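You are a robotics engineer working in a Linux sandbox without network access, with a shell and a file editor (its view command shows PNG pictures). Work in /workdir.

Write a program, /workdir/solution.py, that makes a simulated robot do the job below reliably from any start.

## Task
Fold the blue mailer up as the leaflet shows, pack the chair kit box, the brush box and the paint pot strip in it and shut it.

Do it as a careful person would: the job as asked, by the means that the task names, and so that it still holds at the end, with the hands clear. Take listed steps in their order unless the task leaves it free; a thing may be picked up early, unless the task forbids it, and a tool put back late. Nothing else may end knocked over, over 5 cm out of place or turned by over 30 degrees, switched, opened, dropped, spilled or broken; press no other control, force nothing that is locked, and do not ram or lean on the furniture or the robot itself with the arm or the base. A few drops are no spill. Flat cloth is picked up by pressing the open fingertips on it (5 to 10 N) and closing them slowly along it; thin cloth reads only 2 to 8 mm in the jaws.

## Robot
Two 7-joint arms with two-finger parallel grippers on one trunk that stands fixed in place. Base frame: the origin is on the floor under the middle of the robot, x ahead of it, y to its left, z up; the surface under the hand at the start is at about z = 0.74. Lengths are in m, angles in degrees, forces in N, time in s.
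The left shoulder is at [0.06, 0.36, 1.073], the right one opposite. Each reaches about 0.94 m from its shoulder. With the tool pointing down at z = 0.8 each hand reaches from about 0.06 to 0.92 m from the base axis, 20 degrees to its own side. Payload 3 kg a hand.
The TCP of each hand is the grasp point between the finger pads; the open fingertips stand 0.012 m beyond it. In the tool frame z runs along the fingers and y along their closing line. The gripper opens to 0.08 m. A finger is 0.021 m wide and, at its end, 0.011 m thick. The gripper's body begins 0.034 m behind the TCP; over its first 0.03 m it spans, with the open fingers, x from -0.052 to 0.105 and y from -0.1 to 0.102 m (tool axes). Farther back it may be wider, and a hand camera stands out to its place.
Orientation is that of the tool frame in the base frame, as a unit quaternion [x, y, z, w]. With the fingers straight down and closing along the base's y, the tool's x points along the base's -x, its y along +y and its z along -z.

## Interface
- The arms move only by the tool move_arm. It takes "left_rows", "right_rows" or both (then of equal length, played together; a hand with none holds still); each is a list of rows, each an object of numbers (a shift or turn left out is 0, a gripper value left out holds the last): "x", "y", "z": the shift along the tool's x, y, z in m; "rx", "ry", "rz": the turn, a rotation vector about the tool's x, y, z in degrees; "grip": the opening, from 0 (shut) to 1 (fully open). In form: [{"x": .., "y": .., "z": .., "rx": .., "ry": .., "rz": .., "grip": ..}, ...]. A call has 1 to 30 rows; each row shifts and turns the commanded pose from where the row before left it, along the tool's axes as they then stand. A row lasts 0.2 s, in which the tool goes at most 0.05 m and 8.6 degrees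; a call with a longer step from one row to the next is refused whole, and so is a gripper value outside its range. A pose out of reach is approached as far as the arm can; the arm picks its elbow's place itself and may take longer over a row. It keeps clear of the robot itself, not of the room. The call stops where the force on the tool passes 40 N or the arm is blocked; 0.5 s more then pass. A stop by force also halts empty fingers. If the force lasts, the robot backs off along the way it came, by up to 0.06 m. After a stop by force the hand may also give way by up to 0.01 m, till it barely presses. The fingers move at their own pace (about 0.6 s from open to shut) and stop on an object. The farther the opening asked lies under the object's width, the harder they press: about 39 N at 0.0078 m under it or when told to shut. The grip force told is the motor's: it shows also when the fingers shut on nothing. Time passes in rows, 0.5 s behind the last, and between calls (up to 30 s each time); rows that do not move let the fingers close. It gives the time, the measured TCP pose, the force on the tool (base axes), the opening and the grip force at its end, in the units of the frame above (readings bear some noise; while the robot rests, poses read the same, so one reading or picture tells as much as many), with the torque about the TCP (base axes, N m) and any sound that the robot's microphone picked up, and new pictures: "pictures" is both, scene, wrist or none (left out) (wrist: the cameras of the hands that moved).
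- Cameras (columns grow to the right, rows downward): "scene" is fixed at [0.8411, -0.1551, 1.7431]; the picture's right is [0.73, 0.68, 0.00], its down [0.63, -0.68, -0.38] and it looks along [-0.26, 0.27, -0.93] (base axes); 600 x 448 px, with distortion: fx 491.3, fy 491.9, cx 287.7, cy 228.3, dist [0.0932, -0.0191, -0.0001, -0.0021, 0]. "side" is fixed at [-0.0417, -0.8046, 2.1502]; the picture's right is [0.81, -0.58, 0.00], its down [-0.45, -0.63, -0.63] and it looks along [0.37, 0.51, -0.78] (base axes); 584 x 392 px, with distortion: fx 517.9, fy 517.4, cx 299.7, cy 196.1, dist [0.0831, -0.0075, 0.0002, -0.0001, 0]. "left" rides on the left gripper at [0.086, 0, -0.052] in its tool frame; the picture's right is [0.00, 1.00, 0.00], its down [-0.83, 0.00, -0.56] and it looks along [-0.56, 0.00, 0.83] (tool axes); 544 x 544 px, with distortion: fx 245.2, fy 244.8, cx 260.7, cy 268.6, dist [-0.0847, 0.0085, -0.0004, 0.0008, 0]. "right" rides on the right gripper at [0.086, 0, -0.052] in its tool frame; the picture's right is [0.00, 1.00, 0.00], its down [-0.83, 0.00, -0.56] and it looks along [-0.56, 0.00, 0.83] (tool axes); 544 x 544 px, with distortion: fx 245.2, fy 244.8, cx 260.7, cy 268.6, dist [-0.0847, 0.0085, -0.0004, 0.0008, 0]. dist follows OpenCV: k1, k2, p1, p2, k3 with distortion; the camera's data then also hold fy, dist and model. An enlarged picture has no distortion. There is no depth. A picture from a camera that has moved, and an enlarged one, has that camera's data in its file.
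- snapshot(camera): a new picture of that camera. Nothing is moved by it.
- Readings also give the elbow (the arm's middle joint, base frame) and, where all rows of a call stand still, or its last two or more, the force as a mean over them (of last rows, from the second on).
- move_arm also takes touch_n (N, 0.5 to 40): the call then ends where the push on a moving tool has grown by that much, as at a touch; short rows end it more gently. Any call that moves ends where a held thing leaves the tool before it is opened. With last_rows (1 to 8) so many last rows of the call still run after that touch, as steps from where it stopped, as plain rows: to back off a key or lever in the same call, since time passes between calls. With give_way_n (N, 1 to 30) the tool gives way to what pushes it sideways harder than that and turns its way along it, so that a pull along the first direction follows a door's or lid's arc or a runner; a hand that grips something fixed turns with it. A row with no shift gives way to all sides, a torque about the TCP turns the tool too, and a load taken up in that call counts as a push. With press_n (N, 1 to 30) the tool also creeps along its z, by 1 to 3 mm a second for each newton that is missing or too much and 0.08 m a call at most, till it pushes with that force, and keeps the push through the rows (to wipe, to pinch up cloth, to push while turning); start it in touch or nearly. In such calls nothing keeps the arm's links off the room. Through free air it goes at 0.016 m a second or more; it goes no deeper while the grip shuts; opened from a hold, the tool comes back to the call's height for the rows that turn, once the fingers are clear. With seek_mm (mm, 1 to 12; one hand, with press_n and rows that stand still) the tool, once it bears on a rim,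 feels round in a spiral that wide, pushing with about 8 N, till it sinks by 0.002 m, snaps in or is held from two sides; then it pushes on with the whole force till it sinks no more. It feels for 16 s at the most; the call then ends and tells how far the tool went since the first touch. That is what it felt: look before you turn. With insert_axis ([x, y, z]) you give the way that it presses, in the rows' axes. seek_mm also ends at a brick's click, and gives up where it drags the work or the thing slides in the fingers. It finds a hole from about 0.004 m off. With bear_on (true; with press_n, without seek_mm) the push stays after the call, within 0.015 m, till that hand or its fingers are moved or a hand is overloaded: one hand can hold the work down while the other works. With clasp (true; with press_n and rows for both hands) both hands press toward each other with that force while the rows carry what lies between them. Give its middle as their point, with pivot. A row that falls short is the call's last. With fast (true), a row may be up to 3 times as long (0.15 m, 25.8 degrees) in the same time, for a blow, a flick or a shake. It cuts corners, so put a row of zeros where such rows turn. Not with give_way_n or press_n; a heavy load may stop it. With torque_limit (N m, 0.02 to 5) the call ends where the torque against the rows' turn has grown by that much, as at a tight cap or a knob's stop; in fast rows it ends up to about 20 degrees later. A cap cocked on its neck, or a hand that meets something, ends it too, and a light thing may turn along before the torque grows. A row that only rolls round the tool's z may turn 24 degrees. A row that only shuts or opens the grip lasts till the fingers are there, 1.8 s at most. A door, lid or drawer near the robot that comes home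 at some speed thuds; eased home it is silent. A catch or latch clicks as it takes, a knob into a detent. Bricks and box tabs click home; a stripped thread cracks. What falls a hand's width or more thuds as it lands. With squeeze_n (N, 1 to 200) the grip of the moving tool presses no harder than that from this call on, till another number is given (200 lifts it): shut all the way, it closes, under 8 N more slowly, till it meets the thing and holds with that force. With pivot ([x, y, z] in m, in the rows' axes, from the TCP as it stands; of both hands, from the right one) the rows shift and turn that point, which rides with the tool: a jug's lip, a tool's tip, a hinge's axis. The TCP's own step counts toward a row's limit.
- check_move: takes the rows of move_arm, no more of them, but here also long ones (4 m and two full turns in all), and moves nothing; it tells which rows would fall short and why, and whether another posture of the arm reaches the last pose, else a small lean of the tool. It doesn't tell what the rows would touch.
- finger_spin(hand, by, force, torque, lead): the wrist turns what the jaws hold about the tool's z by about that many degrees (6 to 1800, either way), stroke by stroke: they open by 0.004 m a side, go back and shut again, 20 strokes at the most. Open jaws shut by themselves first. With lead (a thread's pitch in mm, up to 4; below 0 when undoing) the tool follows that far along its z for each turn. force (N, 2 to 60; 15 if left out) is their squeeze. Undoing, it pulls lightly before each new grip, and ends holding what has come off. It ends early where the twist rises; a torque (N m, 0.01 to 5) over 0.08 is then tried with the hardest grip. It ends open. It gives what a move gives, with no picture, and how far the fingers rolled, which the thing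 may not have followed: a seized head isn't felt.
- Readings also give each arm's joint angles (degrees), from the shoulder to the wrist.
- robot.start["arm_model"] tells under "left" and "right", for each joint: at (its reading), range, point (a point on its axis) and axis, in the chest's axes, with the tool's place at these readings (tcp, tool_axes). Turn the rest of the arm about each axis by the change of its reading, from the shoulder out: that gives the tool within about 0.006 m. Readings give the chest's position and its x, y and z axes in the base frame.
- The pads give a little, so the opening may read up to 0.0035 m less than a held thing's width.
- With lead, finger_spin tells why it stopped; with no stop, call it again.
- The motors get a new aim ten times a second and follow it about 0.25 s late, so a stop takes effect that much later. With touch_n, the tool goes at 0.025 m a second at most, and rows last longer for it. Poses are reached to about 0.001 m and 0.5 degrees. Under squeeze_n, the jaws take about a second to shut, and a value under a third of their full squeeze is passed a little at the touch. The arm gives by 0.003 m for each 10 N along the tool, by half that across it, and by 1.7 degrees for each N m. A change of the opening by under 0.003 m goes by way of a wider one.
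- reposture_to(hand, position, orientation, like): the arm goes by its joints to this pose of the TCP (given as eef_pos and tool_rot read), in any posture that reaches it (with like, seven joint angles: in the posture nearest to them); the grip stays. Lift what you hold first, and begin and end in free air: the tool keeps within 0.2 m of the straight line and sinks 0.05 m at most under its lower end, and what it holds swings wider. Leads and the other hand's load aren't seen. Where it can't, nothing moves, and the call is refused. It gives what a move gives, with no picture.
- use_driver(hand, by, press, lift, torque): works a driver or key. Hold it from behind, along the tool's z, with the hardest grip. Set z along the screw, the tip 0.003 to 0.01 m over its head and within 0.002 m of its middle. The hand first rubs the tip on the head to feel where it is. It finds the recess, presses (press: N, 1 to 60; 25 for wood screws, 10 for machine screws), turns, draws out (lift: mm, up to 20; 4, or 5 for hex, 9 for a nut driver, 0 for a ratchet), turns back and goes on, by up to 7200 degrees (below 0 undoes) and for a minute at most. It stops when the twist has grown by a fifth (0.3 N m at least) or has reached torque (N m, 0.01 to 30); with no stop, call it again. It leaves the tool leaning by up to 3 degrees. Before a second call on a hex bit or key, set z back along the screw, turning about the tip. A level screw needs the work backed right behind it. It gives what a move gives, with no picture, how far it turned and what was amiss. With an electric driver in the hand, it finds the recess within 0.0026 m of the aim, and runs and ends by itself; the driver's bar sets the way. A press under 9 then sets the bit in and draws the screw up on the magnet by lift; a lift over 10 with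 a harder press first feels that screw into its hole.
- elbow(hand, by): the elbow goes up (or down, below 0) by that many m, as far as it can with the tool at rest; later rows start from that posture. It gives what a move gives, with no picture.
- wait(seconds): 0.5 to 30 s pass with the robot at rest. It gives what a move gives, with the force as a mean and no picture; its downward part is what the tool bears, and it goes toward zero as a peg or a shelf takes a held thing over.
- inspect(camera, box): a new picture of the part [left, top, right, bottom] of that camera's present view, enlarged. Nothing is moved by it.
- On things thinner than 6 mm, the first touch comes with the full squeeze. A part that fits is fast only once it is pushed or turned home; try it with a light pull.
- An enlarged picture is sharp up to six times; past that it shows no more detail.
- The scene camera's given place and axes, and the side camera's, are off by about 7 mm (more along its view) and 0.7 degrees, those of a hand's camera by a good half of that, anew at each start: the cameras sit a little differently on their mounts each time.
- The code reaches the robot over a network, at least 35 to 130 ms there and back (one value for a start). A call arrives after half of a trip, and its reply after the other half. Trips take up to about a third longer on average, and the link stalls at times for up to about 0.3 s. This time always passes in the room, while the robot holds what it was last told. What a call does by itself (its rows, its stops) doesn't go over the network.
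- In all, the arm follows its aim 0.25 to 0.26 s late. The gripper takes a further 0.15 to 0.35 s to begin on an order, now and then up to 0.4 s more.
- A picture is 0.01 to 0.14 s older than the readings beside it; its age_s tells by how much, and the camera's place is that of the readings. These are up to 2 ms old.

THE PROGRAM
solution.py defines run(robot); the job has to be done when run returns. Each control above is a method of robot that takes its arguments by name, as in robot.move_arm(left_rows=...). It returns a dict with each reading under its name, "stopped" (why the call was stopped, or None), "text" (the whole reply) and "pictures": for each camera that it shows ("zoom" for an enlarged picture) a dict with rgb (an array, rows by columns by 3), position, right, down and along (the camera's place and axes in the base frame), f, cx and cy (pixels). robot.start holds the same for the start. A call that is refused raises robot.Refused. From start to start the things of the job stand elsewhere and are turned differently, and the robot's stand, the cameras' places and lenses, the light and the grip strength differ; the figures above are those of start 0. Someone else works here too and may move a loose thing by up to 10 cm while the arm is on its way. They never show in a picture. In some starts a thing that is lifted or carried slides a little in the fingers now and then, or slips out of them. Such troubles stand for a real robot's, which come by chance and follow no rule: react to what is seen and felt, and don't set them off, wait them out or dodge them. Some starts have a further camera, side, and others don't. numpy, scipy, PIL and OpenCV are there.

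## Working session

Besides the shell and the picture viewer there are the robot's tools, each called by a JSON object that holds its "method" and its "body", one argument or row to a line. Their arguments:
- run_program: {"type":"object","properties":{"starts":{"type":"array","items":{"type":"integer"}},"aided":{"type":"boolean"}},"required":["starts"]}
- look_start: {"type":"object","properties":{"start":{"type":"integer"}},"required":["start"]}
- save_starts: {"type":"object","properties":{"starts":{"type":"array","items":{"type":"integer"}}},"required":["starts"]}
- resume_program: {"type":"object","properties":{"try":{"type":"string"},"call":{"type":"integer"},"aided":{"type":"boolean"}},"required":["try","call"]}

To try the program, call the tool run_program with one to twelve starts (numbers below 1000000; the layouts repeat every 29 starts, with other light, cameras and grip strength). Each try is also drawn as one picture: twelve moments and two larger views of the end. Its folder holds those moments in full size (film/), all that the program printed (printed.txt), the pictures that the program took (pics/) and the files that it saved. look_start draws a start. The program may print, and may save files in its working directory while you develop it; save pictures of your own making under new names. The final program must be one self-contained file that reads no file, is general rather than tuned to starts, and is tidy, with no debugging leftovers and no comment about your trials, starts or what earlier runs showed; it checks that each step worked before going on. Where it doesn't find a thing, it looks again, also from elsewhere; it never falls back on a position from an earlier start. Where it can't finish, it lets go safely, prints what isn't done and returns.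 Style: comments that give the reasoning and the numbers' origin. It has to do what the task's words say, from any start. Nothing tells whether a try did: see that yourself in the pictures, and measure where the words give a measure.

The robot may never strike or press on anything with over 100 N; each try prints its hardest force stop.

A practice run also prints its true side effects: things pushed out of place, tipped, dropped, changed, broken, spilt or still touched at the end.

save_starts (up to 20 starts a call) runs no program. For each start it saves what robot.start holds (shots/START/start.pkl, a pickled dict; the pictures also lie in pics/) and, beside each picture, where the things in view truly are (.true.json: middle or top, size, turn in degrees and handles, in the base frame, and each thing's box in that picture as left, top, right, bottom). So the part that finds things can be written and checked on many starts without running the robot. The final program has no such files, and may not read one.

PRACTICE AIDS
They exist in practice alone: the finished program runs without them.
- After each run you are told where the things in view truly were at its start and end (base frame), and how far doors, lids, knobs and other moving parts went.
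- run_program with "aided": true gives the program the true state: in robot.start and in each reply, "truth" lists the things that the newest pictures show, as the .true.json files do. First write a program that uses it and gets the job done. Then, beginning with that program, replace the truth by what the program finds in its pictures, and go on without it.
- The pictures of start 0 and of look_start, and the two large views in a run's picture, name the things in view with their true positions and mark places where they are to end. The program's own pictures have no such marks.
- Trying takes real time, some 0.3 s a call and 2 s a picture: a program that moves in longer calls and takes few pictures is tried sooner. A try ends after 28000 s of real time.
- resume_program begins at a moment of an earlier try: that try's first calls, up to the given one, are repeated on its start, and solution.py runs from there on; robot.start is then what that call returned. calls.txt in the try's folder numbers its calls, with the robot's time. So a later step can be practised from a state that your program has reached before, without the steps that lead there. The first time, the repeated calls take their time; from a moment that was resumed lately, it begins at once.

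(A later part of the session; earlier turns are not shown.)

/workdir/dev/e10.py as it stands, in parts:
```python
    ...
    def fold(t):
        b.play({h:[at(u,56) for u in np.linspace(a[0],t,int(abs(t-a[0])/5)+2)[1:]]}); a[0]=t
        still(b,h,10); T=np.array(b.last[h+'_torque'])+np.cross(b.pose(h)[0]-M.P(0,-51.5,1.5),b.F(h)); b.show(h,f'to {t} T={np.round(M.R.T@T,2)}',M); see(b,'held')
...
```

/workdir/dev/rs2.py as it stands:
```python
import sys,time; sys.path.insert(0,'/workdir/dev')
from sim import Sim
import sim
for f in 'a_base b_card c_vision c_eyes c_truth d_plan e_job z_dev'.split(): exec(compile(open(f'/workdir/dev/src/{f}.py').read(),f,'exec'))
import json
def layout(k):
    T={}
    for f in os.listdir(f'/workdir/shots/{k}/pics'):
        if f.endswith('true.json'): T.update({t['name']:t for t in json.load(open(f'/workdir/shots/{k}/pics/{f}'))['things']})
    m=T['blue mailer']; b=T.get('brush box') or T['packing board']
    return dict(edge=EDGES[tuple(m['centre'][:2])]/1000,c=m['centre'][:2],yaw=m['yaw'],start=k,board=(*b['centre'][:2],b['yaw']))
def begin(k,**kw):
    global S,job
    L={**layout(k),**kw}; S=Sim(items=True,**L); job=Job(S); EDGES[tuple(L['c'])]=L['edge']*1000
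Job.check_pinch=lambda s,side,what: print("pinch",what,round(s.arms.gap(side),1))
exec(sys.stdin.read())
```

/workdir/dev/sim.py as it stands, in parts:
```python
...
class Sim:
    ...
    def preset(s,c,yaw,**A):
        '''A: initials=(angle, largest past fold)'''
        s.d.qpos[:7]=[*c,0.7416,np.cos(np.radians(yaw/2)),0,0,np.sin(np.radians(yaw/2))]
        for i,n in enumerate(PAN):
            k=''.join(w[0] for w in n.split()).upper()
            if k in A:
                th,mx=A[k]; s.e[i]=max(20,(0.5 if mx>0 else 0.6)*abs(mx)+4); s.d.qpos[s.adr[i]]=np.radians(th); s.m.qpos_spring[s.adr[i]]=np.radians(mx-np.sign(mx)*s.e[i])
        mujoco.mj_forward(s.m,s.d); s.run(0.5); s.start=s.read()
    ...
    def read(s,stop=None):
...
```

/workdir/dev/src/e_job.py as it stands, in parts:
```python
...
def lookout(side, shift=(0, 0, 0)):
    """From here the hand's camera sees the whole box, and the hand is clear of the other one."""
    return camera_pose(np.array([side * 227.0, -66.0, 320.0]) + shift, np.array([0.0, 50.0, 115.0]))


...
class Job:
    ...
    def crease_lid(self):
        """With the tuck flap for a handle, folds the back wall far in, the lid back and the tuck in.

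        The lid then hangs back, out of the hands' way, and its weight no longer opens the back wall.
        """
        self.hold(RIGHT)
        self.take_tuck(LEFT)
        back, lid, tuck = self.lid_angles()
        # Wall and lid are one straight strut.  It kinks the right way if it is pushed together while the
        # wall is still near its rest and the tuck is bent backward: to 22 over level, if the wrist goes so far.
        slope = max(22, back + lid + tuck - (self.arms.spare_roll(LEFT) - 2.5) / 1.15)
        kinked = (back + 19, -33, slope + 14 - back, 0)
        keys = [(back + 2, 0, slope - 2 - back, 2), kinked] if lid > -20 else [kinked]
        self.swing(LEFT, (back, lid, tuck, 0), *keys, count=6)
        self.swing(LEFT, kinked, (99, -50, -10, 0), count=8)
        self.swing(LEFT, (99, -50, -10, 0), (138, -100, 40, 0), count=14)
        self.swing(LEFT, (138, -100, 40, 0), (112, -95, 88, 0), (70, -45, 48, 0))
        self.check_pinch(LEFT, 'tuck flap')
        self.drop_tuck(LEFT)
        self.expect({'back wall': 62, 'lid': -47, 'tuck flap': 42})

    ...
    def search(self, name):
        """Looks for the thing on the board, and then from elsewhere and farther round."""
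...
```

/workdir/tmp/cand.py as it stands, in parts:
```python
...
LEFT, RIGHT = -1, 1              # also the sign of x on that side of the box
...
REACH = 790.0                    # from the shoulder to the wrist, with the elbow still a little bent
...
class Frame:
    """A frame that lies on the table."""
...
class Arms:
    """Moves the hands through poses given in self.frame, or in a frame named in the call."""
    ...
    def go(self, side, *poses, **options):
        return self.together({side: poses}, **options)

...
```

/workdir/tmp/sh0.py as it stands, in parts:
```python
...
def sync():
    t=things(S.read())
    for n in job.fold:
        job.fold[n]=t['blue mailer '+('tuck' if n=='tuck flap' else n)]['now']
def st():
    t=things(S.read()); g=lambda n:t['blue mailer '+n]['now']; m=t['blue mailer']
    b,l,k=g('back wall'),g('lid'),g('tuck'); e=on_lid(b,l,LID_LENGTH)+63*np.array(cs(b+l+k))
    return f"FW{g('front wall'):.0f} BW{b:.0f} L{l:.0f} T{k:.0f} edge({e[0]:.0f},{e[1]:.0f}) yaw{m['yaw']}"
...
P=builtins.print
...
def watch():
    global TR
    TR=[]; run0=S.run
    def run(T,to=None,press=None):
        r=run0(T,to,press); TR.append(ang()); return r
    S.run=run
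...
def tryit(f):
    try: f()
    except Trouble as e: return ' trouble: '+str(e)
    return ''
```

{"method": "run_program", "body": {
  "starts": [114,27,88,91,95,99]
}}

```text
start 114: the program ran to its end; ended at 1207 s after 553 calls; force stops 0; side effects: none; picture: runs/099_start114/film.png
truly, at the start (base frame, m): blue mailer middle [0.776, 0.199, 0.741], turned 72.0 degrees; chair kit box middle [0.7, -0.176, 0.76], turned -119.0 degrees; blue mailer inside top [0.772, 0.2, 0.743], turned 72.0 degrees; brush box middle [0.774, -0.217, 0.76], turned -119.0 degrees; paint pot strip middle [0.84, -0.253, 0.76], turned -119.0 degrees; blue mailer tuck flap middle [0.54, 0.277, 0.741], turned to -0.0 degrees (shut 90.0, open 0.0); blue mailer left lid wing middle [0.584, 0.155, 0.741], turned to 0.0 degrees (shut 90.0, open 0.0); blue mailer lid middle [0.616, 0.252, 0.741], turned to -0.0 degrees (shut 90.0, open 0.0); packing board middle [0.774, -0.217, 0.746], turned -119.0 degrees; blue mailer left back ear middle [0.663, 0.123, 0.741], turned to 0.0 degrees (shut 90.0, open 0.0); blue mailer back wall middle [0.695, 0.225, 0.741], turned to -0.0 degrees (shut 90.0, open 0.0); blue mailer right lid wing middle [0.648, 0.348, 0.741], turned to 0.0 degrees (shut 90.0, open 0.0); blue mailer right back ear middle [0.73, 0.327, 0.741], turned to 0.0 degrees (shut 90.0, open 0.0); blue mailer left outer wall middle [0.737, 0.083, 0.741], turned to -0.0 degrees (shut 90.0, open 0.0); blue mailer left wall top middle [0.726, 0.048, 0.741], turned to -0.0 degrees (shut 90.0, open 0.0); blue mailer left inner wall middle [0.715, 0.014, 0.741], turned to -0.0 degrees (shut 90.0, open 0.0)
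truly, at the end (base frame, m): blue mailer middle [0.625, 0.114, 0.741], turned -55.0 degrees; chair kit box middle [0.625, 0.115, 0.751], turned -53.0 degrees; blue mailer inside top [0.628, 0.116, 0.743], turned -55.0 degrees; brush box middle [0.629, 0.117, 0.767], turned -53.0 degrees; paint pot strip middle [0.629, 0.112, 0.783], turned -52.0 degrees; blue mailer tuck flap middle [0.628, 0.117, 0.916], turned to 61.2 degrees (shut 90.0, open 0.0); blue mailer left lid wing middle [0.592, 0.191, 0.853], turned to 79.2 degrees (shut 90.0, open 0.0); blue mailer right lid wing middle [0.683, 0.062, 0.853], turned to 92.1 degrees (shut 90.0, open 0.0); blue mailer lid middle [0.659, 0.138, 0.858], turned to 8.8 degrees (shut 90.0, open 0.0); blue mailer left wall top middle [0.576, 0.184, 0.808], turned to 93.9 degrees (shut 90.0, open 0.0); blue mailer right wall top middle [0.674, 0.044, 0.808], turned to 94.3 degrees (shut 90.0, open 0.0); blue mailer left outer wall middle [0.574, 0.186, 0.775], turned to 89.6 degrees (shut 90.0, open 0.0); blue mailer right outer wall middle [0.676, 0.042, 0.775], turned to 89.6 degrees (shut 90.0, open 0.0); blue mailer right front ear middle [0.65, 0.028, 0.774], turned to 89.5 degrees (shut 90.0, open 0.0); blue mailer left inner wall middle [0.578, 0.18, 0.775], turned to 85.5 degrees (shut 90.0, open 0.0); blue mailer right inner wall middle [0.671, 0.047, 0.775], turned to 85.1 degrees (shut 90.0, open 0.0)
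truly, parts that move: blue mailer tuck flap turns from 90 (shut) to 0 (open) degrees: -0 at the start, -14.3 to 91.2 on the way, 61.2 at the end; blue mailer left lid wing turns from 90 (shut) to 0 (open) degrees: 0 at the start, -2.9 to 172 on the way, 79.2 at the end; blue mailer lid turns from 90 (shut) to 0 (open) degrees: -0 at the start, -118.6 to 86.1 on the way, 8.8 at the end; blue mailer left back ear turns from 90 (shut) to 0 (open) degrees: 0 at the start, -1.3 to 92 on the way, 89.5 at the end; blue mailer back wall turns from 90 (shut) to 0 (open) degrees: -0 at the start, -0 to 135.7 on the way, 91.1 at the end; blue mailer right lid wing turns from 90 (shut) to 0 (open) degrees: 0 at the start, 0 to 172 on the way, 92.1 at the end; blue mailer right back ear turns from 90 (shut) to 0 (open) degrees: 0 at the start, -1.3 to 91 on the way, 89.5 at the end; blue mailer left outer wall turns from 90 (shut) to 0 (open) degrees: -0 at the start, -0.1 to 90.4 on the way, 89.6 at the end
SABOTAGE
LOOK [86. 35. 40.] 613 125 -94.6 t 808
  re [-60. -40. 170.] [-0. -0. -0.] 50 [ -5.  34.   0. 118.  82.  94. -44.]
  re [-60. -40. 170.] [-0. -0. -0.] 12 [ -5.  34.   0. 118.  82.  94. -44.]
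  re [-60. 113. 192.] [ 0. -1. -1.] 12 [-4. 51.  2. 84. 84. 94. 39.]
  re [-60. 112. 191.] [-0. -1.  0.] 64 [-4. 51.  2. 85. 84. 94. 39.]
  re [-239.  -20.  228.] [0. 1. 1.] 64 [  6.  12. -14. 120.  32.  59. -32.]
LOOK [ 83. -10.  35.] 614 126 -95.2 t 851
SABOTAGE
LOOK [86. 36. 40.] 620 121 -99.4 t 904
  re [-62. -41. 167.] [-1. -1.  0.] 50 [ -7.  37.   3. 112.  77.  95. -41.]
  re [-62. -42. 168.] [ 0. -0. -1.] 12 [ -7.  37.   3. 113.  77.  95. -41.]
  re [-61. 114. 192.] [-0. -1. -0.] 12 [-8. 56. 10. 76. 76. 94. 43.]
  re [-61. 114. 193.] [ 2.  0. -1.] 64 [-8. 56. 10. 76. 76. 94. 43.]
  re [-240.  -19.  229.] [ 0.  0. -0.] 64 [ -3.  16.  -4. 112.  29.  62. -33.]
LOOK [ 83. -11.  35.] 621 122 -99.9 t 946
LOOK [86. 34. 49.] 625 118 -103.1 t 997
  re [-59. -40. 162.] [ 0. -1. -0.] 49 [-17.  42.  15. 108.  69.  92. -46.]
  re [-58. -40. 163.] [-0.  1.  0.] 11 [-17.  42.  15. 108.  69.  92. -46.]
Trying to open the lid again: a pose was out of reach.
LOOK [ 89. -16.  45.] 657 117 -75.0 t 1035
LOOK [92.  8. 56.] 640 116 -65.9 t 1106
  re [-60. -12. 184.] [1. 0. 1.] 50 [-11.  25.  14. 132. 112.  75. -47.]
  re [-60. -11. 184.] [-0. -0.  0.] 12 [-11.  25.  14. 132. 112.  75. -47.]
  re [-60. 113. 196.] [-0. -0. -1.] 12 [-15.  36.  14. 110. 103.  72.  24.]
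  re [-60. 113. 196.] [-0.  0. -1.] 64 [-15.  36.  14. 110. 103.  72.  24.]
  re [-239.  -19.  229.] [ 0.  0. -1.] 64 [-12.  -8.  12. 146.  42.  38.  -9.]
LOOK [ 86. -13.  48.] 641 116 -65.8 t 1150
LOOK [91.  9. 59.] 625 113 -55.1 t 1203
Stopped, as the lid does not stay down.  Not done: shutting the lid.

start 27: the program ran to its end; ended at 1056 s after 476 calls; force stops 0; side effects: none; picture: runs/099_start27/film.png
truly, at the start (base frame, m): blue mailer middle [0.776, 0.199, 0.741], turned 72.0 degrees; chair kit box middle [0.7, -0.176, 0.76], turned -119.0 degrees; blue mailer inside top [0.772, 0.2, 0.743], turned 72.0 degrees; brush box middle [0.774, -0.217, 0.76], turned -119.0 degrees; paint pot strip middle [0.84, -0.253, 0.76], turned -119.0 degrees; blue mailer tuck flap middle [0.54, 0.277, 0.741], turned to -0.0 degrees (shut 90.0, open 0.0); blue mailer left lid wing middle [0.584, 0.155, 0.741], turned to 0.0 degrees (shut 90.0, open 0.0); blue mailer lid middle [0.616, 0.252, 0.741], turned to -0.0 degrees (shut 90.0, open 0.0); blue mailer right lid wing middle [0.648, 0.348, 0.741], turned to 0.0 degrees (shut 90.0, open 0.0); blue mailer left back ear middle [0.663, 0.123, 0.741], turned to 0.0 degrees (shut 90.0, open 0.0); blue mailer back wall middle [0.695, 0.225, 0.741], turned to -0.0 degrees (shut 90.0, open 0.0); packing board middle [0.774, -0.217, 0.746], turned -119.0 degrees; blue mailer left inner wall middle [0.715, 0.014, 0.741], turned to -0.0 degrees (shut 90.0, open 0.0); blue mailer right back ear middle [0.73, 0.327, 0.741], turned to 0.0 degrees (shut 90.0, open 0.0); blue mailer left outer wall middle [0.737, 0.083, 0.741], turned to -0.0 degrees (shut 90.0, open 0.0); blue mailer left wall top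 middle [0.726, 0.048, 0.741], turned to -0.0 degrees (shut 90.0, open 0.0)
truly, at the end (base frame, m): blue mailer middle [0.656, 0.181, 0.741], turned -71.0 degrees; chair kit box middle [0.657, 0.181, 0.751], turned -70.0 degrees; blue mailer inside top [0.66, 0.182, 0.743], turned -71.0 degrees; brush box middle [0.658, 0.18, 0.767], turned -69.0 degrees; paint pot strip middle [0.668, 0.178, 0.783], turned -69.0 degrees; blue mailer tuck flap middle [0.719, 0.203, 0.931], turned to 42.6 degrees (shut 90.0, open 0.0); blue mailer left lid wing middle [0.672, 0.275, 0.862], turned to 75.0 degrees (shut 90.0, open 0.0); blue mailer lid middle [0.722, 0.204, 0.857], turned to -8.4 degrees (shut 90.0, open 0.0); blue mailer right lid wing middle [0.724, 0.124, 0.862], turned to 92.4 degrees (shut 90.0, open 0.0); blue mailer left wall top middle [0.628, 0.262, 0.808], turned to 92.2 degrees (shut 90.0, open 0.0); blue mailer right wall top middle [0.684, 0.101, 0.808], turned to 94.0 degrees (shut 90.0, open 0.0); blue mailer left back ear middle [0.658, 0.272, 0.776], turned to 89.4 degrees (shut 90.0, open 0.0); blue mailer left inner wall middle [0.629, 0.258, 0.776], turned to 87.1 degrees (shut 90.0, open 0.0); blue mailer left outer wall middle [0.627, 0.265, 0.775], turned to 89.6 degrees (shut 90.0, open 0.0); blue mailer back wall middle [0.708, 0.199, 0.775], turned to 84.6 degrees (shut 90.0, open 0.0); blue mailer left front ear middle [0.601, 0.252, 0.774], turned to 89.4 degrees (shut 90.0, open 0.0)
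truly, parts that move: blue mailer tuck flap turns from 90 (shut) to 0 (open) degrees: -0 at the start, -11.4 to 78.2 on the way, 42.6 at the end; blue mailer left lid wing turns from 90 (shut) to 0 (open) degrees: 0 at the start, -2.7 to 172 on the way, 75 at the end; blue mailer lid turns from 90 (shut) to 0 (open) degrees: -0 at the start, -118.6 to 87 on the way, -8.4 at the end; blue mailer right lid wing turns from 90 (shut) to 0 (open) degrees: 0 at the start, 0 to 172 on the way, 92.4 at the end; blue mailer left back ear turns from 90 (shut) to 0 (open) degrees: 0 at the start, -0.5 to 90.4 on the way, 89.4 at the end; blue mailer back wall turns from 90 (shut) to 0 (open) degrees: -0 at the start, -0 to 134.7 on the way, 84.6 at the end; blue mailer left inner wall turns from 90 (shut) to 0 (open) degrees: -0 at the start, -32.3 to 101.8 on the way, 87.1 at the end; blue mailer right back ear turns from 90 (shut) to 0 (open) degrees: 0 at the start, -0.5 to 93.6 on the way, 89.5 at the end
SABOTAGE
LOOK [88. 33. 45.] 619 124 -94.8 t 820
  re [-60. -44. 164.] [-1. -0.  0.] 50 [ -1.  35.  -4. 118.  83.  96. -50.]
  re [-60. -44. 163.] [-0.  0. -0.] 12 [ -1.  35.  -4. 118.  83.  96. -50.]
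  re [-60. 113. 194.] [ 1. -1. -0.] 12 [-0. 52. -3. 82. 87. 96. 40.]
  re [-60. 114. 194.] [ 0. -1. -0.] 64 [-0. 52. -3. 82. 87. 97. 40.]
  re [-240.  -19.  229.] [-0. -0.  0.] 64 [ 13.  13. -20. 118.  34.  60. -32.]
LOOK [ 83. -10.  34.] 620 124 -95.0 t 865
SABOTAGE
LOOK [87. 35. 42.] 626 120 -99.3 t 918
  re [-60. -44. 167.] [-1.  0.  0.] 50 [ -4.  38.   0. 112.  78.  97. -44.]
  re [-60. -44. 167.] [-0. -0. -0.] 12 [ -4.  38.   0. 112.  78.  97. -44.]
Trying to open the lid again: a pose was out of reach.
Stopped, as the box is not to be seen.  Not done: shutting the lid.

start 88: the program ran to its end; ended at 835 s after 411 calls; force stops 0; side effects: none; picture: runs/099_start88/film.png
truly, at the start (base frame, m): blue mailer middle [0.521, 0.128, 0.741], turned -21.0 degrees; chair kit box middle [0.447, -0.168, 0.76], turned -99.0 degrees; blue mailer inside top [0.522, 0.131, 0.743], turned -21.0 degrees; brush box middle [0.531, -0.181, 0.76], turned -99.0 degrees; paint pot strip middle [0.605, -0.193, 0.76], turned -99.0 degrees; blue mailer back wall middle [0.551, 0.207, 0.741], turned to -0.0 degrees (shut 90.0, open 0.0); blue mailer lid middle [0.581, 0.285, 0.741], turned to -0.0 degrees (shut 90.0, open 0.0); blue mailer left back ear middle [0.45, 0.244, 0.741], turned to 0.0 degrees (shut 90.0, open 0.0); blue mailer left lid wing middle [0.486, 0.321, 0.741], turned to 0.0 degrees (shut 90.0, open 0.0); blue mailer right back ear middle [0.651, 0.167, 0.741], turned to 0.0 degrees (shut 90.0, open 0.0); blue mailer left outer wall middle [0.407, 0.171, 0.741], turned to -0.0 degrees (shut 90.0, open 0.0); blue mailer right lid wing middle [0.676, 0.248, 0.741], turned to 0.0 degrees (shut 90.0, open 0.0); blue mailer tuck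 flap middle [0.61, 0.359, 0.741], turned to -0.0 degrees (shut 90.0, open 0.0); blue mailer left wall top middle [0.372, 0.185, 0.741], turned to -0.0 degrees (shut 90.0, open 0.0); blue mailer right outer wall middle [0.634, 0.084, 0.741], turned to -0.0 degrees (shut 90.0, open 0.0); blue mailer front wall middle [0.49, 0.049, 0.741], turned to 0.0 degrees (shut 90.0, open 0.0)
truly, at the end (base frame, m): blue mailer middle [0.547, 0.125, 0.741], turned -95.0 degrees; chair kit box middle [0.551, 0.125, 0.751], turned -96.0 degrees; blue mailer inside top [0.551, 0.125, 0.743], turned -95.0 degrees; brush box middle [0.55, 0.123, 0.767], turned -95.0 degrees; paint pot strip middle [0.549, 0.118, 0.783], turned -95.0 degrees; blue mailer right wall top middle [0.539, 0.04, 0.808], turned to 94.8 degrees (shut 90.0, open 0.0); blue mailer left wall top middle [0.555, 0.21, 0.808], turned to 92.3 degrees (shut 90.0, open 0.0); blue mailer right lid wing middle [0.549, 0.049, 0.782], turned to 92.2 degrees (shut 90.0, open 0.0); blue mailer left lid wing middle [0.563, 0.2, 0.782], turned to 93.7 degrees (shut 90.0, open 0.0); blue mailer right front ear middle [0.508, 0.043, 0.775], turned to 89.4 degrees (shut 90.0, open 0.0); blue mailer left front ear middle [0.524, 0.213, 0.775], turned to 89.4 degrees (shut 90.0, open 0.0); blue mailer right outer wall middle [0.539, 0.037, 0.775], turned to 89.6 degrees (shut 90.0, open 0.0); blue mailer left outer wall middle [0.556, 0.213, 0.775], turned to 89.5 degrees (shut 90.0, open 0.0); blue mailer left inner wall middle [0.555, 0.206, 0.776], turned to 87.0 degrees (shut 90.0, open 0.0); blue mailer right inner wall middle [0.54, 0.044, 0.775], turned to 84.5 degrees (shut 90.0, open 0.0); blue mailer lid middle [0.555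, 0.125, 0.807], turned to 96.5 degrees (shut 90.0, open 0.0)
truly, parts that move: blue mailer back wall turns from 90 (shut) to 0 (open) degrees: -0 at the start, -0 to 135.7 on the way, 84.9 at the end; blue mailer lid turns from 90 (shut) to 0 (open) degrees: -0 at the start, -119.2 to 96.5 on the way, 96.5 at the end; blue mailer left back ear turns from 90 (shut) to 0 (open) degrees: 0 at the start, -1.3 to 90 on the way, 89.4 at the end; blue mailer left lid wing turns from 90 (shut) to 0 (open) degrees: 0 at the start, -1.6 to 172 on the way, 93.7 at the end; blue mailer right back ear turns from 90 (shut) to 0 (open) degrees: 0 at the start, -1.3 to 91 on the way, 89.4 at the end; blue mailer left outer wall turns from 90 (shut) to 0 (open) degrees: -0 at the start, -0.1 to 90.4 on the way, 89.5 at the end; blue mailer right lid wing turns from 90 (shut) to 0 (open) degrees: 0 at the start, 0 to 172 on the way, 92.2 at the end; blue mailer tuck flap turns from 90 (shut) to 0 (open) degrees: -0 at the start, -22.9 to 97.6 on the way, 82.3 at the end
Packing: a finger came down on something.
SABOTAGE
LOOK [87. 35. 43.] 544 129 -93.1 t 725
  re [-60. -42. 166.] [-1.  1.  1.] 50 [  7.  27. -13. 133.  85.  98. -55.]
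  re [-60. -43. 166.] [-0.  1.  0.] 12 [  7.  27. -13. 133.  85.  98. -55.]
  re [-61. 113. 194.] [-0. -0. -0.] 12 [  6.  40. -11. 104.  90.  99.  30.]
  re [-61. 114. 194.] [1. 0. 1.] 64 [  6.  40. -11. 104.  90.  99.  30.]
  re [-239.  -20.  230.] [-1.  0.  0.] 64 [ 16.  -1. -24. 135.  30.  55. -31.]
LOOK [ 85. -12.  36.] 545 128 -93.6 t 768
Trying to tuck the lid in: the tuck has come down on something.
LOOK [86. 71. 98.] 547 126 -95.2 t 816
LOOK [86. 90. 88.] 547 124 -95.4 t 835
The mailer is folded, packed and shut.

start 91: the program ran to its end; ended at 870 s after 438 calls; force stops 0; side effects: none; picture: runs/099_start91/film.png
truly, at the start (base frame, m): blue mailer middle [0.549, 0.13, 0.741], turned -97.0 degrees; chair kit box middle [0.743, -0.136, 0.76], turned 155.0 degrees; blue mailer inside top [0.553, 0.13, 0.743], turned -97.0 degrees; brush box middle [0.706, -0.213, 0.76], turned 155.0 degrees; paint pot strip middle [0.674, -0.28, 0.76], turned 155.0 degrees; blue mailer left back ear middle [0.645, 0.227, 0.741], turned to 0.0 degrees (shut 90.0, open 0.0); blue mailer left outer wall middle [0.564, 0.251, 0.741], turned to -0.0 degrees (shut 90.0, open 0.0); blue mailer left wall top middle [0.569, 0.288, 0.741], turned to -0.0 degrees (shut 90.0, open 0.0); blue mailer left inner wall middle [0.574, 0.324, 0.741], turned to -0.0 degrees (shut 90.0, open 0.0); blue mailer left lid wing middle [0.729, 0.21, 0.741], turned to 0.0 degrees (shut 90.0, open 0.0); blue mailer back wall middle [0.634, 0.12, 0.741], turned to -0.0 degrees (shut 90.0, open 0.0); blue mailer left front ear middle [0.48, 0.248, 0.741], turned to -0.0 degrees (shut 90.0, open 0.0); blue mailer right inner wall middle [0.525, -0.063, 0.741], turned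 to -0.0 degrees (shut 90.0, open 0.0); blue mailer lid middle [0.716, 0.109, 0.741], turned to -0.0 degrees (shut 90.0, open 0.0); packing board middle [0.706, -0.213, 0.746], turned 155.0 degrees; blue mailer front wall middle [0.465, 0.141, 0.741], turned to 0.0 degrees (shut 90.0, open 0.0)
truly, at the end (base frame, m): blue mailer middle [0.543, 0.11, 0.741], turned -95.0 degrees; chair kit box middle [0.545, 0.111, 0.751], turned -95.0 degrees; blue mailer inside top [0.547, 0.109, 0.743], turned -95.0 degrees; brush box middle [0.542, 0.109, 0.767], turned -95.0 degrees; paint pot strip middle [0.542, 0.11, 0.783], turned -94.0 degrees; blue mailer right wall top middle [0.536, 0.025, 0.808], turned to 94.9 degrees (shut 90.0, open 0.0); blue mailer left wall top middle [0.551, 0.194, 0.808], turned to 93.3 degrees (shut 90.0, open 0.0); blue mailer right lid wing middle [0.545, 0.033, 0.782], turned to 92.8 degrees (shut 90.0, open 0.0); blue mailer right outer wall middle [0.535, 0.021, 0.775], turned to 89.6 degrees (shut 90.0, open 0.0); blue mailer right front ear middle [0.505, 0.027, 0.775], turned to 89.4 degrees (shut 90.0, open 0.0); blue mailer left lid wing middle [0.558, 0.184, 0.782], turned to 94.0 degrees (shut 90.0, open 0.0); blue mailer right inner wall middle [0.536, 0.028, 0.775], turned to 84.4 degrees (shut 90.0, open 0.0); blue mailer lid middle [0.551, 0.109, 0.807], turned to 96.7 degrees (shut 90.0, open 0.0); blue mailer left outer wall middle [0.551, 0.198, 0.775], turned to 89.6 degrees (shut 90.0, open 0.0); blue mailer left front ear middle [0.52, 0.197, 0.775], turned to 89.4 degrees (shut 90.0, open 0.0); blue mailer right back ear middle [0.567, 0.022, 0.775], turned to 89.4 degrees (shut 90.0, open 0.0)
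truly, parts that move: blue mailer left back ear turns from 90 (shut) to 0 (open) degrees: 0 at the start, -0.9 to 90.5 on the way, 89.4 at the end; blue mailer left outer wall turns from 90 (shut) to 0 (open) degrees: -0 at the start, -0.1 to 90.4 on the way, 89.6 at the end; blue mailer left wall top turns from 90 (shut) to 0 (open) degrees: -0 at the start, -11.5 to 95.5 on the way, 93.3 at the end; blue mailer left inner wall turns from 90 (shut) to 0 (open) degrees: -0 at the start, -35.5 to 109.7 on the way, 86 at the end; blue mailer left lid wing turns from 90 (shut) to 0 (open) degrees: 0 at the start, -1.5 to 172 on the way, 94 at the end; blue mailer back wall turns from 90 (shut) to 0 (open) degrees: -0 at the start, -0 to 135.3 on the way, 85.2 at the end; blue mailer left front ear turns from 90 (shut) to 0 (open) degrees: -0 at the start, -36.3 to 90 on the way, 89.4 at the end; blue mailer right inner wall turns from 90 (shut) to 0 (open) degrees: -0 at the start, -0 to 107.2 on the way, 84.4 at the end
Packing: the chair kit box has slipped out.
Packing: the paint pot strip has slipped out.
SABOTAGE
LOOK [86. 35. 44.] 540 111 -93.2 t 757
  re [-60. -42. 168.] [-0.  1. -0.] 49 [  9.  26. -12. 134.  87.  97. -54.]
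  re [-60. -42. 168.] [-0.  1. -0.] 12 [  9.  26. -12. 134.  87.  97. -54.]
  re [-60. 114. 193.] [-1. -1. -1.] 12 [  7.  40. -10. 104.  90.  97.  30.]
  re [-60. 115. 193.] [0. 0. 0.] 64 [  7.  40. -10. 104.  90.  97.  30.]
  re [-240.  -21.  228.] [-0. -0. -1.] 64 [ 16.  -2. -22. 137.  31.  53. -30.]
LOOK [ 84. -11.  38.] 541 111 -93.4 t 800
LOOK [87. 86. 95.] 544 111 -95.4 t 852
LOOK [86. 94. 88.] 544 111 -95.2 t 870
The mailer is folded, packed and shut.

start 95: the program ran to its end; ended at 973 s after 451 calls; force stops 0; side effects: none; picture: runs/099_start95/film.png
truly, at the start (base frame, m): blue mailer middle [0.461, 0.179, 0.741], turned -105.0 degrees; chair kit box middle [0.566, -0.146, 0.76], turned 142.0 degrees; blue mailer inside top [0.465, 0.178, 0.743], turned -105.0 degrees; brush box middle [0.514, -0.212, 0.76], turned 142.0 degrees; paint pot strip middle [0.467, -0.271, 0.76], turned 142.0 degrees; blue mailer left lid wing middle [0.65, 0.233, 0.741], turned to 0.0 degrees (shut 90.0, open 0.0); blue mailer left back ear middle [0.57, 0.261, 0.741], turned to 0.0 degrees (shut 90.0, open 0.0); blue mailer lid middle [0.624, 0.135, 0.741], turned to -0.0 degrees (shut 90.0, open 0.0); packing board middle [0.514, -0.212, 0.746], turned 142.0 degrees; blue mailer back wall middle [0.544, 0.157, 0.741], turned to -0.0 degrees (shut 90.0, open 0.0); blue mailer tuck flap middle [0.701, 0.115, 0.741], turned to -0.0 degrees (shut 90.0, open 0.0); blue mailer left outer wall middle [0.493, 0.297, 0.741], turned to -0.0 degrees (shut 90.0, open 0.0); blue mailer left wall top middle [0.502, 0.332, 0.741], turned to -0.0 degrees (shut 90.0, open 0.0); blue mailer left inner wall middle [0.512, 0.367, 0.741], turned to -0.0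 degrees (shut 90.0, open 0.0); mailer leaflet middle [0.91, 0.141, 0.873], turned -85.0 degrees; blue mailer right lid wing middle [0.597, 0.037, 0.741], turned to 0.0 degrees (shut 90.0, open 0.0)
truly, at the end (base frame, m): blue mailer middle [0.534, 0.1, 0.741], turned -99.0 degrees; chair kit box middle [0.536, 0.1, 0.751], turned -98.0 degrees; blue mailer inside top [0.538, 0.099, 0.743], turned -99.0 degrees; brush box middle [0.534, 0.099, 0.767], turned -97.0 degrees; paint pot strip middle [0.535, 0.095, 0.783], turned -98.0 degrees; blue mailer left wall top middle [0.547, 0.184, 0.808], turned to 92.8 degrees (shut 90.0, open 0.0); blue mailer right wall top middle [0.52, 0.016, 0.808], turned to 94.9 degrees (shut 90.0, open 0.0); blue mailer left lid wing middle [0.553, 0.173, 0.783], turned to 94.3 degrees (shut 90.0, open 0.0); blue mailer left front ear middle [0.518, 0.189, 0.774], turned to 89.4 degrees (shut 90.0, open 0.0); blue mailer right lid wing middle [0.53, 0.024, 0.783], turned to 92.5 degrees (shut 90.0, open 0.0); blue mailer right front ear middle [0.492, 0.021, 0.774], turned to 89.4 degrees (shut 90.0, open 0.0); blue mailer left outer wall middle [0.548, 0.187, 0.775], turned to 89.6 degrees (shut 90.0, open 0.0); blue mailer right outer wall middle [0.52, 0.013, 0.775], turned to 89.6 degrees (shut 90.0, open 0.0); blue mailer left inner wall middle [0.547, 0.18, 0.776], turned to 86.6 degrees (shut 90.0, open 0.0); blue mailer right inner wall middle [0.521, 0.02, 0.775], turned to 84.5 degrees (shut 90.0, open 0.0); blue mailer lid middle [0.541, 0.099, 0.808], turned to 95.5 degrees (shut 90.0, open 0.0)
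truly, parts that move: blue mailer left lid wing turns from 90 (shut) to 0 (open) degrees: 0 at the start, -1.4 to 172 on the way, 94.3 at the end; blue mailer left back ear turns from 90 (shut) to 0 (open) degrees: 0 at the start, -0.8 to 90.7 on the way, 89.4 at the end; blue mailer lid turns from 90 (shut) to 0 (open) degrees: -0 at the start, -120.6 to 95.5 on the way, 95.5 at the end; blue mailer back wall turns from 90 (shut) to 0 (open) degrees: -0 at the start, -0 to 135.1 on the way, 85.2 at the end; blue mailer tuck flap turns from 90 (shut) to 0 (open) degrees: -0 at the start, -22.1 to 100.7 on the way, 83.5 at the end; blue mailer left outer wall turns from 90 (shut) to 0 (open) degrees: -0 at the start, -0.2 to 90.4 on the way, 89.6 at the end; blue mailer left wall top turns from 90 (shut) to 0 (open) degrees: -0 at the start, -0 to 94.5 on the way, 92.8 at the end; blue mailer left inner wall turns from 90 (shut) to 0 (open) degrees: -0 at the start, -0.1 to 111.6 on the way, 86.6 at the end
SABOTAGE
LOOK [89. 31. 47.] 525 105 -93.0 t 737
  re [-60. -44. 165.] [-0. -0.  0.] 50 [  2.  24.  -5. 137.  86.  93. -59.]
  re [-61. -44. 164.] [ 0. -0.  1.] 12 [  2.  25.  -5. 137.  86.  93. -59.]
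  re [-59. 114. 193.] [ 1. -0.  0.] 12 [  3.  37.  -4. 108.  89.  94.  29.]
  re [-59. 115. 192.] [ 0. -0.  0.] 64 [  3.  38.  -4. 108.  88.  94.  29.]
  re [-240.  -20.  230.] [-0. -0.  0.] 64 [  7.  -4. -12. 140.  30.  52. -29.]
LOOK [ 83. -10.  37.] 525 104 -93.4 t 780
LOOK [87. 35. 48.] 531 102 -97.2 t 833
  re [-60. -43. 161.] [-0.  0.  0.] 50 [ -1.  28.  -1. 132.  82.  94. -60.]
  re [-61. -43. 162.] [-0.  1.  0.] 12 [ -1.  28.  -1. 132.  81.  94. -60.]
  re [-59. 113. 194.] [ 1. -1. -0.] 12 [  1.  40.  -1. 103.  85.  94.  31.]
  re [-59. 113. 194.] [ 0. -1.  0.] 64 [  1.  40.  -1. 103.  85.  95.  31.]
  re [-239.  -19.  231.] [-0. -0. -0.] 64 [  5.   0. -10. 134.  30.  55. -32.]
LOOK [ 84. -11.  40.] 532 100 -98.0 t 877
LOOK [86. 85. 96.] 533 100 -99.1 t 930
LOOK [88. 85. 88.] 534 99 -99.0 t 973
The mailer is folded, packed and shut.

start 99: the program ran to its end; ended at 1053 s after 483 calls; force stops 0; side effects: none; picture: runs/099_start99/film.png
truly, at the start (base frame, m): blue mailer middle [0.711, 0.182, 0.741], turned 57.0 degrees; chair kit box middle [0.711, -0.38, 0.76], turned -4.0 degrees; blue mailer inside top [0.707, 0.185, 0.743], turned 57.0 degrees; brush box middle [0.716, -0.295, 0.76], turned -4.0 degrees; paint pot strip middle [0.721, -0.221, 0.76], turned -4.0 degrees; blue mailer left back ear middle [0.582, 0.138, 0.741], turned to 0.0 degrees (shut 90.0, open 0.0); blue mailer left lid wing middle [0.515, 0.189, 0.741], turned to 0.0 degrees (shut 90.0, open 0.0); blue mailer back wall middle [0.639, 0.229, 0.741], turned to -0.0 degrees (shut 90.0, open 0.0); blue mailer lid middle [0.57, 0.274, 0.741], turned to -0.0 degrees (shut 90.0, open 0.0); blue mailer left outer wall middle [0.644, 0.08, 0.741],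 turned to -0.0 degrees (shut 90.0, open 0.0); blue mailer tuck flap middle [0.503, 0.318, 0.741], turned to -0.0 degrees (shut 90.0, open 0.0); blue mailer left wall top middle [0.624, 0.049, 0.741], turned to -0.0 degrees (shut 90.0, open 0.0); blue mailer right lid wing middle [0.625, 0.359, 0.741], turned to 0.0 degrees (shut 90.0, open 0.0); blue mailer right back ear middle [0.699, 0.318, 0.741], turned to 0.0 degrees (shut 90.0, open 0.0); blue mailer left inner wall middle [0.605, 0.019, 0.741], turned to -0.0 degrees (shut 90.0, open 0.0); blue mailer left front ear middle [0.722, 0.047, 0.741], turned to -0.0 degrees (shut 90.0, open 0.0)
truly, at the end (base frame, m): blue mailer middle [0.567, 0.119, 0.741], turned -104.0 degrees; chair kit box middle [0.568, 0.119, 0.751], turned 78.0 degrees; blue mailer inside top [0.571, 0.118, 0.743], turned -104.0 degrees; brush box middle [0.567, 0.118, 0.767], turned 78.0 degrees; paint pot strip middle [0.563, 0.113, 0.783], turned 79.0 degrees; blue mailer left wall top middle [0.588, 0.202, 0.808], turned to 91.8 degrees (shut 90.0, open 0.0); blue mailer right wall top middle [0.547, 0.037, 0.808], turned to 94.9 degrees (shut 90.0, open 0.0); blue mailer left lid wing middle [0.593, 0.19, 0.783], turned to 94.6 degrees (shut 90.0, open 0.0); blue mailer right lid wing middle [0.557, 0.044, 0.783], turned to 92.0 degrees (shut 90.0, open 0.0); blue mailer left outer wall middle [0.588, 0.205, 0.775], turned to 89.6 degrees (shut 90.0, open 0.0); blue mailer left front ear middle [0.558, 0.209, 0.775], turned to 89.4 degrees (shut 90.0, open 0.0); blue mailer right outer wall middle [0.546, 0.033, 0.775], turned to 89.6 degrees (shut 90.0, open 0.0); blue mailer left inner wall middle [0.587, 0.198, 0.776], turned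 to 87.6 degrees (shut 90.0, open 0.0); blue mailer right front ear middle [0.517, 0.044, 0.775], turned to 89.4 degrees (shut 90.0, open 0.0); blue mailer right inner wall middle [0.548, 0.04, 0.775], turned to 84.5 degrees (shut 90.0, open 0.0); blue mailer lid middle [0.574, 0.118, 0.807], turned to 95.8 degrees (shut 90.0, open 0.0)
truly, parts that move: blue mailer left back ear turns from 90 (shut) to 0 (open) degrees: 0 at the start, -0.1 to 90.1 on the way, 89.4 at the end; blue mailer left lid wing turns from 90 (shut) to 0 (open) degrees: 0 at the start, -1.9 to 172 on the way, 94.6 at the end; blue mailer back wall turns from 90 (shut) to 0 (open) degrees: -0 at the start, -0 to 134.3 on the way, 85.1 at the end; blue mailer lid turns from 90 (shut) to 0 (open) degrees: -0 at the start, -119.1 to 95.8 on the way, 95.8 at the end; blue mailer left outer wall turns from 90 (shut) to 0 (open) degrees: -0 at the start, -0.1 to 90.4 on the way, 89.6 at the end; blue mailer tuck flap turns from 90 (shut) to 0 (open) degrees: -0 at the start, -22.7 to 100.3 on the way, 83 at the end; blue mailer left wall top turns from 90 (shut) to 0 (open) degrees: -0 at the start, -11.8 to 96.3 on the way, 91.8 at the end; blue mailer right lid wing turns from 90 (shut) to 0 (open) degrees: 0 at the start, 0 to 172 on the way, 92 at the end
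SABOTAGE
LOOK [87. 32. 44.] 552 128 -92.6 t 749
  re [-58. -39. 167.] [0. 0. 0.] 50 [ 16.  29. -21. 131.  88. 101. -52.]
  re [-58. -40. 168.] [1. 1. 0.] 12 [ 16.  29. -21. 131.  88. 101. -52.]
  re [-60. 115. 195.] [0. 0. 0.] 12 [ 12.  42. -18. 102.  94. 103.  31.]
  re [-60. 114. 195.] [ 1.  1. -0.] 64 [ 12.  42. -18. 102.  94. 103.  31.]
  re [-239.  -21.  229.] [-0.  0. -0.] 64 [ 26.   0. -34. 135.  31.  54. -31.]
LOOK [84. -9. 33.] 551 129 -92.4 t 790
SABOTAGE
LOOK [86. 35. 40.] 558 124 -97.4 t 843
  re [-62. -39. 170.] [-1.  0. -0.] 50 [ 10.  31. -15. 126.  83. 101. -48.]
  re [-62. -40. 170.] [ 0.  0. -0.] 12 [ 10.  30. -15. 126.  83. 101. -48.]
  re [-60. 116. 192.] [ 0. -1. -0.] 12 [  9.  46. -13.  95.  90. 103.  33.]
  re [-59. 115. 192.] [-1.  0. -0.] 64 [  9.  46. -13.  95.  90. 102.  33.]
  re [-240.  -20.  229.] [ 0.  0. -1.] 64 [ 22.   6. -29. 128.  32.  58. -36.]
LOOK [83. -9. 33.] 559 125 -97.5 t 884
LOOK [86. 35. 46.] 566 120 -102.5 t 937
  re [-60. -45. 164.] [-0. -0.  0.] 50 [  3.  34.  -8. 120.  78. 101. -53.]
  re [-60. -44. 164.] [-1.  0. -1.] 12 [  3.  34.  -8. 120.  78. 101. -53.]
  re [-60. 115. 195.] [-0. -0.  1.] 12 [  4.  49.  -7.  88.  84. 102.  36.]
  re [-60. 114. 194.] [-0. -0.  0.] 64 [  4.  49.  -7.  88.  84. 102.  36.]
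  re [-240.  -18.  230.] [-1.  1.  0.] 64 [ 16.  11. -23. 120.  32.  62. -38.]
LOOK [ 84. -10.  38.] 567 120 -102.8 t 980
LOOK [86. 86. 95.] 567 120 -103.8 t 1033
LOOK [86. 88. 96.] 567 118 -103.7 t 1052
The mailer is folded, packed and shut.
```

```bash
cd /workdir; cp tmp/cand.py solution.py; cat >> tmp/sh0.py <<'E'
ACC={}
def collect():
    ACC.clear()
    def report():
        for k,v in S.touch.items(): ACC[k]=max(ACC.get(k,0),v)
        ACC.update({(k,''):v for k,v in S.notes.items()}); S.touch={}; S.notes={}; return ''
    S.report=report
def acc(pat='^L[-+bc]|REACH|lim|low'):
    o=' '.join(f'{a}/{b}:{v:.0f}' for (a,b),v in sorted(ACC.items()) if re.search(pat,a)); ACC.clear(); return o
E
cat > tmp/sh2.py <<'E'
import os
src=open('/workdir/dev/src/e_job.py').read()
cases=['(112, -95, 88, 0), (70, -45, 48, 0)','(112, -95, 100, 0), (70, -45, 54, 0)','(112, -95, 110, 0), (70, -45, 58, 0)','(112, -95, 88, 0), (85, -85, 110, 0), (70, -45, 58, 0)']
for c in cases[int(os.environ['H'])::2]:
    exec(src.replace('(112, -95, 88, 0), (70, -45, 48, 0)',c)); Job.check_pinch=lambda *a:0
    begin(27,mu=0.6,c=(0.55,0.125),yaw=-90,board=(0.6,-0.4,0),edge=0.45)
    S.preset((0.55,0.125),-90,FW=(62,110),BW=(51,128)); job.arms=Arms(S); job.eyes.arms=job.arms; job.arms.frame=Frame(550,125,-90); sync(); job.fold['front wall']=max(61,job.fold['front wall']); job.front_at_rest=45
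    job.arms.go(RIGHT,lookout(RIGHT)); job.arms.go(LEFT,lookout(LEFT))
    collect(); watch(); P(c,st()); t=tryit(job.crease_lid); A=np.array(TR); P('  ',st(),t,'at Tmax',A[A[:,3].argmax()].round(),acc())
E
for H in 0 1; do (cat tmp/sh0.py tmp/sh2.py | H=$H OMP_NUM_THREADS=1 python3 dev/rs2.py 2>&1 | cut -c1-420 > tmp/o$H.txt) & done; wait; cat tmp/o0.txt tmp/o1.txt; grep -h -B12 -m1 "LOOK.*TF=4" runs/098_start143/log.txt | cut -c1-200
```

```text
(112, -95, 88, 0), (70, -45, 48, 0) FW56 BW51 L-0 T-0 edge(197,179) yaw-90.0
Traceback (most recent call last):
  File "/workdir/dev/rs2.py", line 16, in <module>
    exec(sys.stdin.read())
    ~~~~^^^^^^^^^^^^^^^^^^
  File "<string>", line 58, in <module>
  File "<string>", line 38, in tryit
  File "<string>", line 382, in crease_lid
  File "a_base", line 169, in spare_roll
KeyError: 'arm_model'
(112, -95, 100, 0), (70, -45, 54, 0) FW56 BW51 L-0 T-0 edge(197,179) yaw-90.0
Traceback (most recent call last):
  File "/workdir/dev/rs2.py", line 16, in <module>
    exec(sys.stdin.read())
    ~~~~^^^^^^^^^^^^^^^^^^
  File "<string>", line 58, in <module>
  File "<string>", line 38, in tryit
  File "<string>", line 382, in crease_lid
  File "a_base", line 169, in spare_roll
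KeyError: 'arm_model'
#201 press_home R[84.9,-3.0,35.0] F[4,-3,15] g9.8 q[44,50,-7,89,8,42,21]
#202 press_home R[84.6,-2.3,34.6] F[7,-10,27] g10.1 q[44,50,-7,89,8,41,21]
#203 press_home R[84.9,-2.1,36.0] F[0,1,0] g27.5 q[44,50,-7,89,8,41,21]
#204 press_home R[84.6,-2.1,35.6] F[0,-2,6] g27.5 q[44,50,-7,89,8,41,21]
#205 press_home R[83.3,-0.9,34.2] F[4,-12,27] g27.5 q[43,50,-6,88,8,41,20]
#206 roll_side R[85.2,-2.3,35.5] F[0,1,6] g80.2 q[43,50,-7,89,8,42,21]
#207 roll_side R[115.9,-5.3,175.6] F[0,0,0] g80.2 q[42,34,-8,94,5,54,20]
#208 swing L[-59.3,128.7,184.3] F[0,1,0] g2.6 q[-44,53,46,104,68,62,40]
#209 drop_tuck L[-59.4,128.8,184.3] F[0,0,1] g64.2 q[-44,53,46,104,68,62,41]
#210 drop_tuck L[-241.3,-20.7,229.8] F[0,1,1] g64.2 q[-58,-6,48,140,40,50,-26]
#211 look L[-141.3,-22.6,294.1] F[0,-1,0] g80.0 q[-47,-18,52,140,38,46,-71] R[140.3,-20.6,294.0] F[0,-1,-1] g80.2 q[26,16,6,107,14,46,-52]
#212 look L[-141.5,-22.3,294.2] F[0,0,0] g80.0 q[-35,-15,41,140,32,44,-67]
LOOK 19 fit_box: LFE=-13 L=-46 RBE=90 RFE=89 RIW=85 ROW=90 RWT=94 TF=44 | 605 152 -78.0
```

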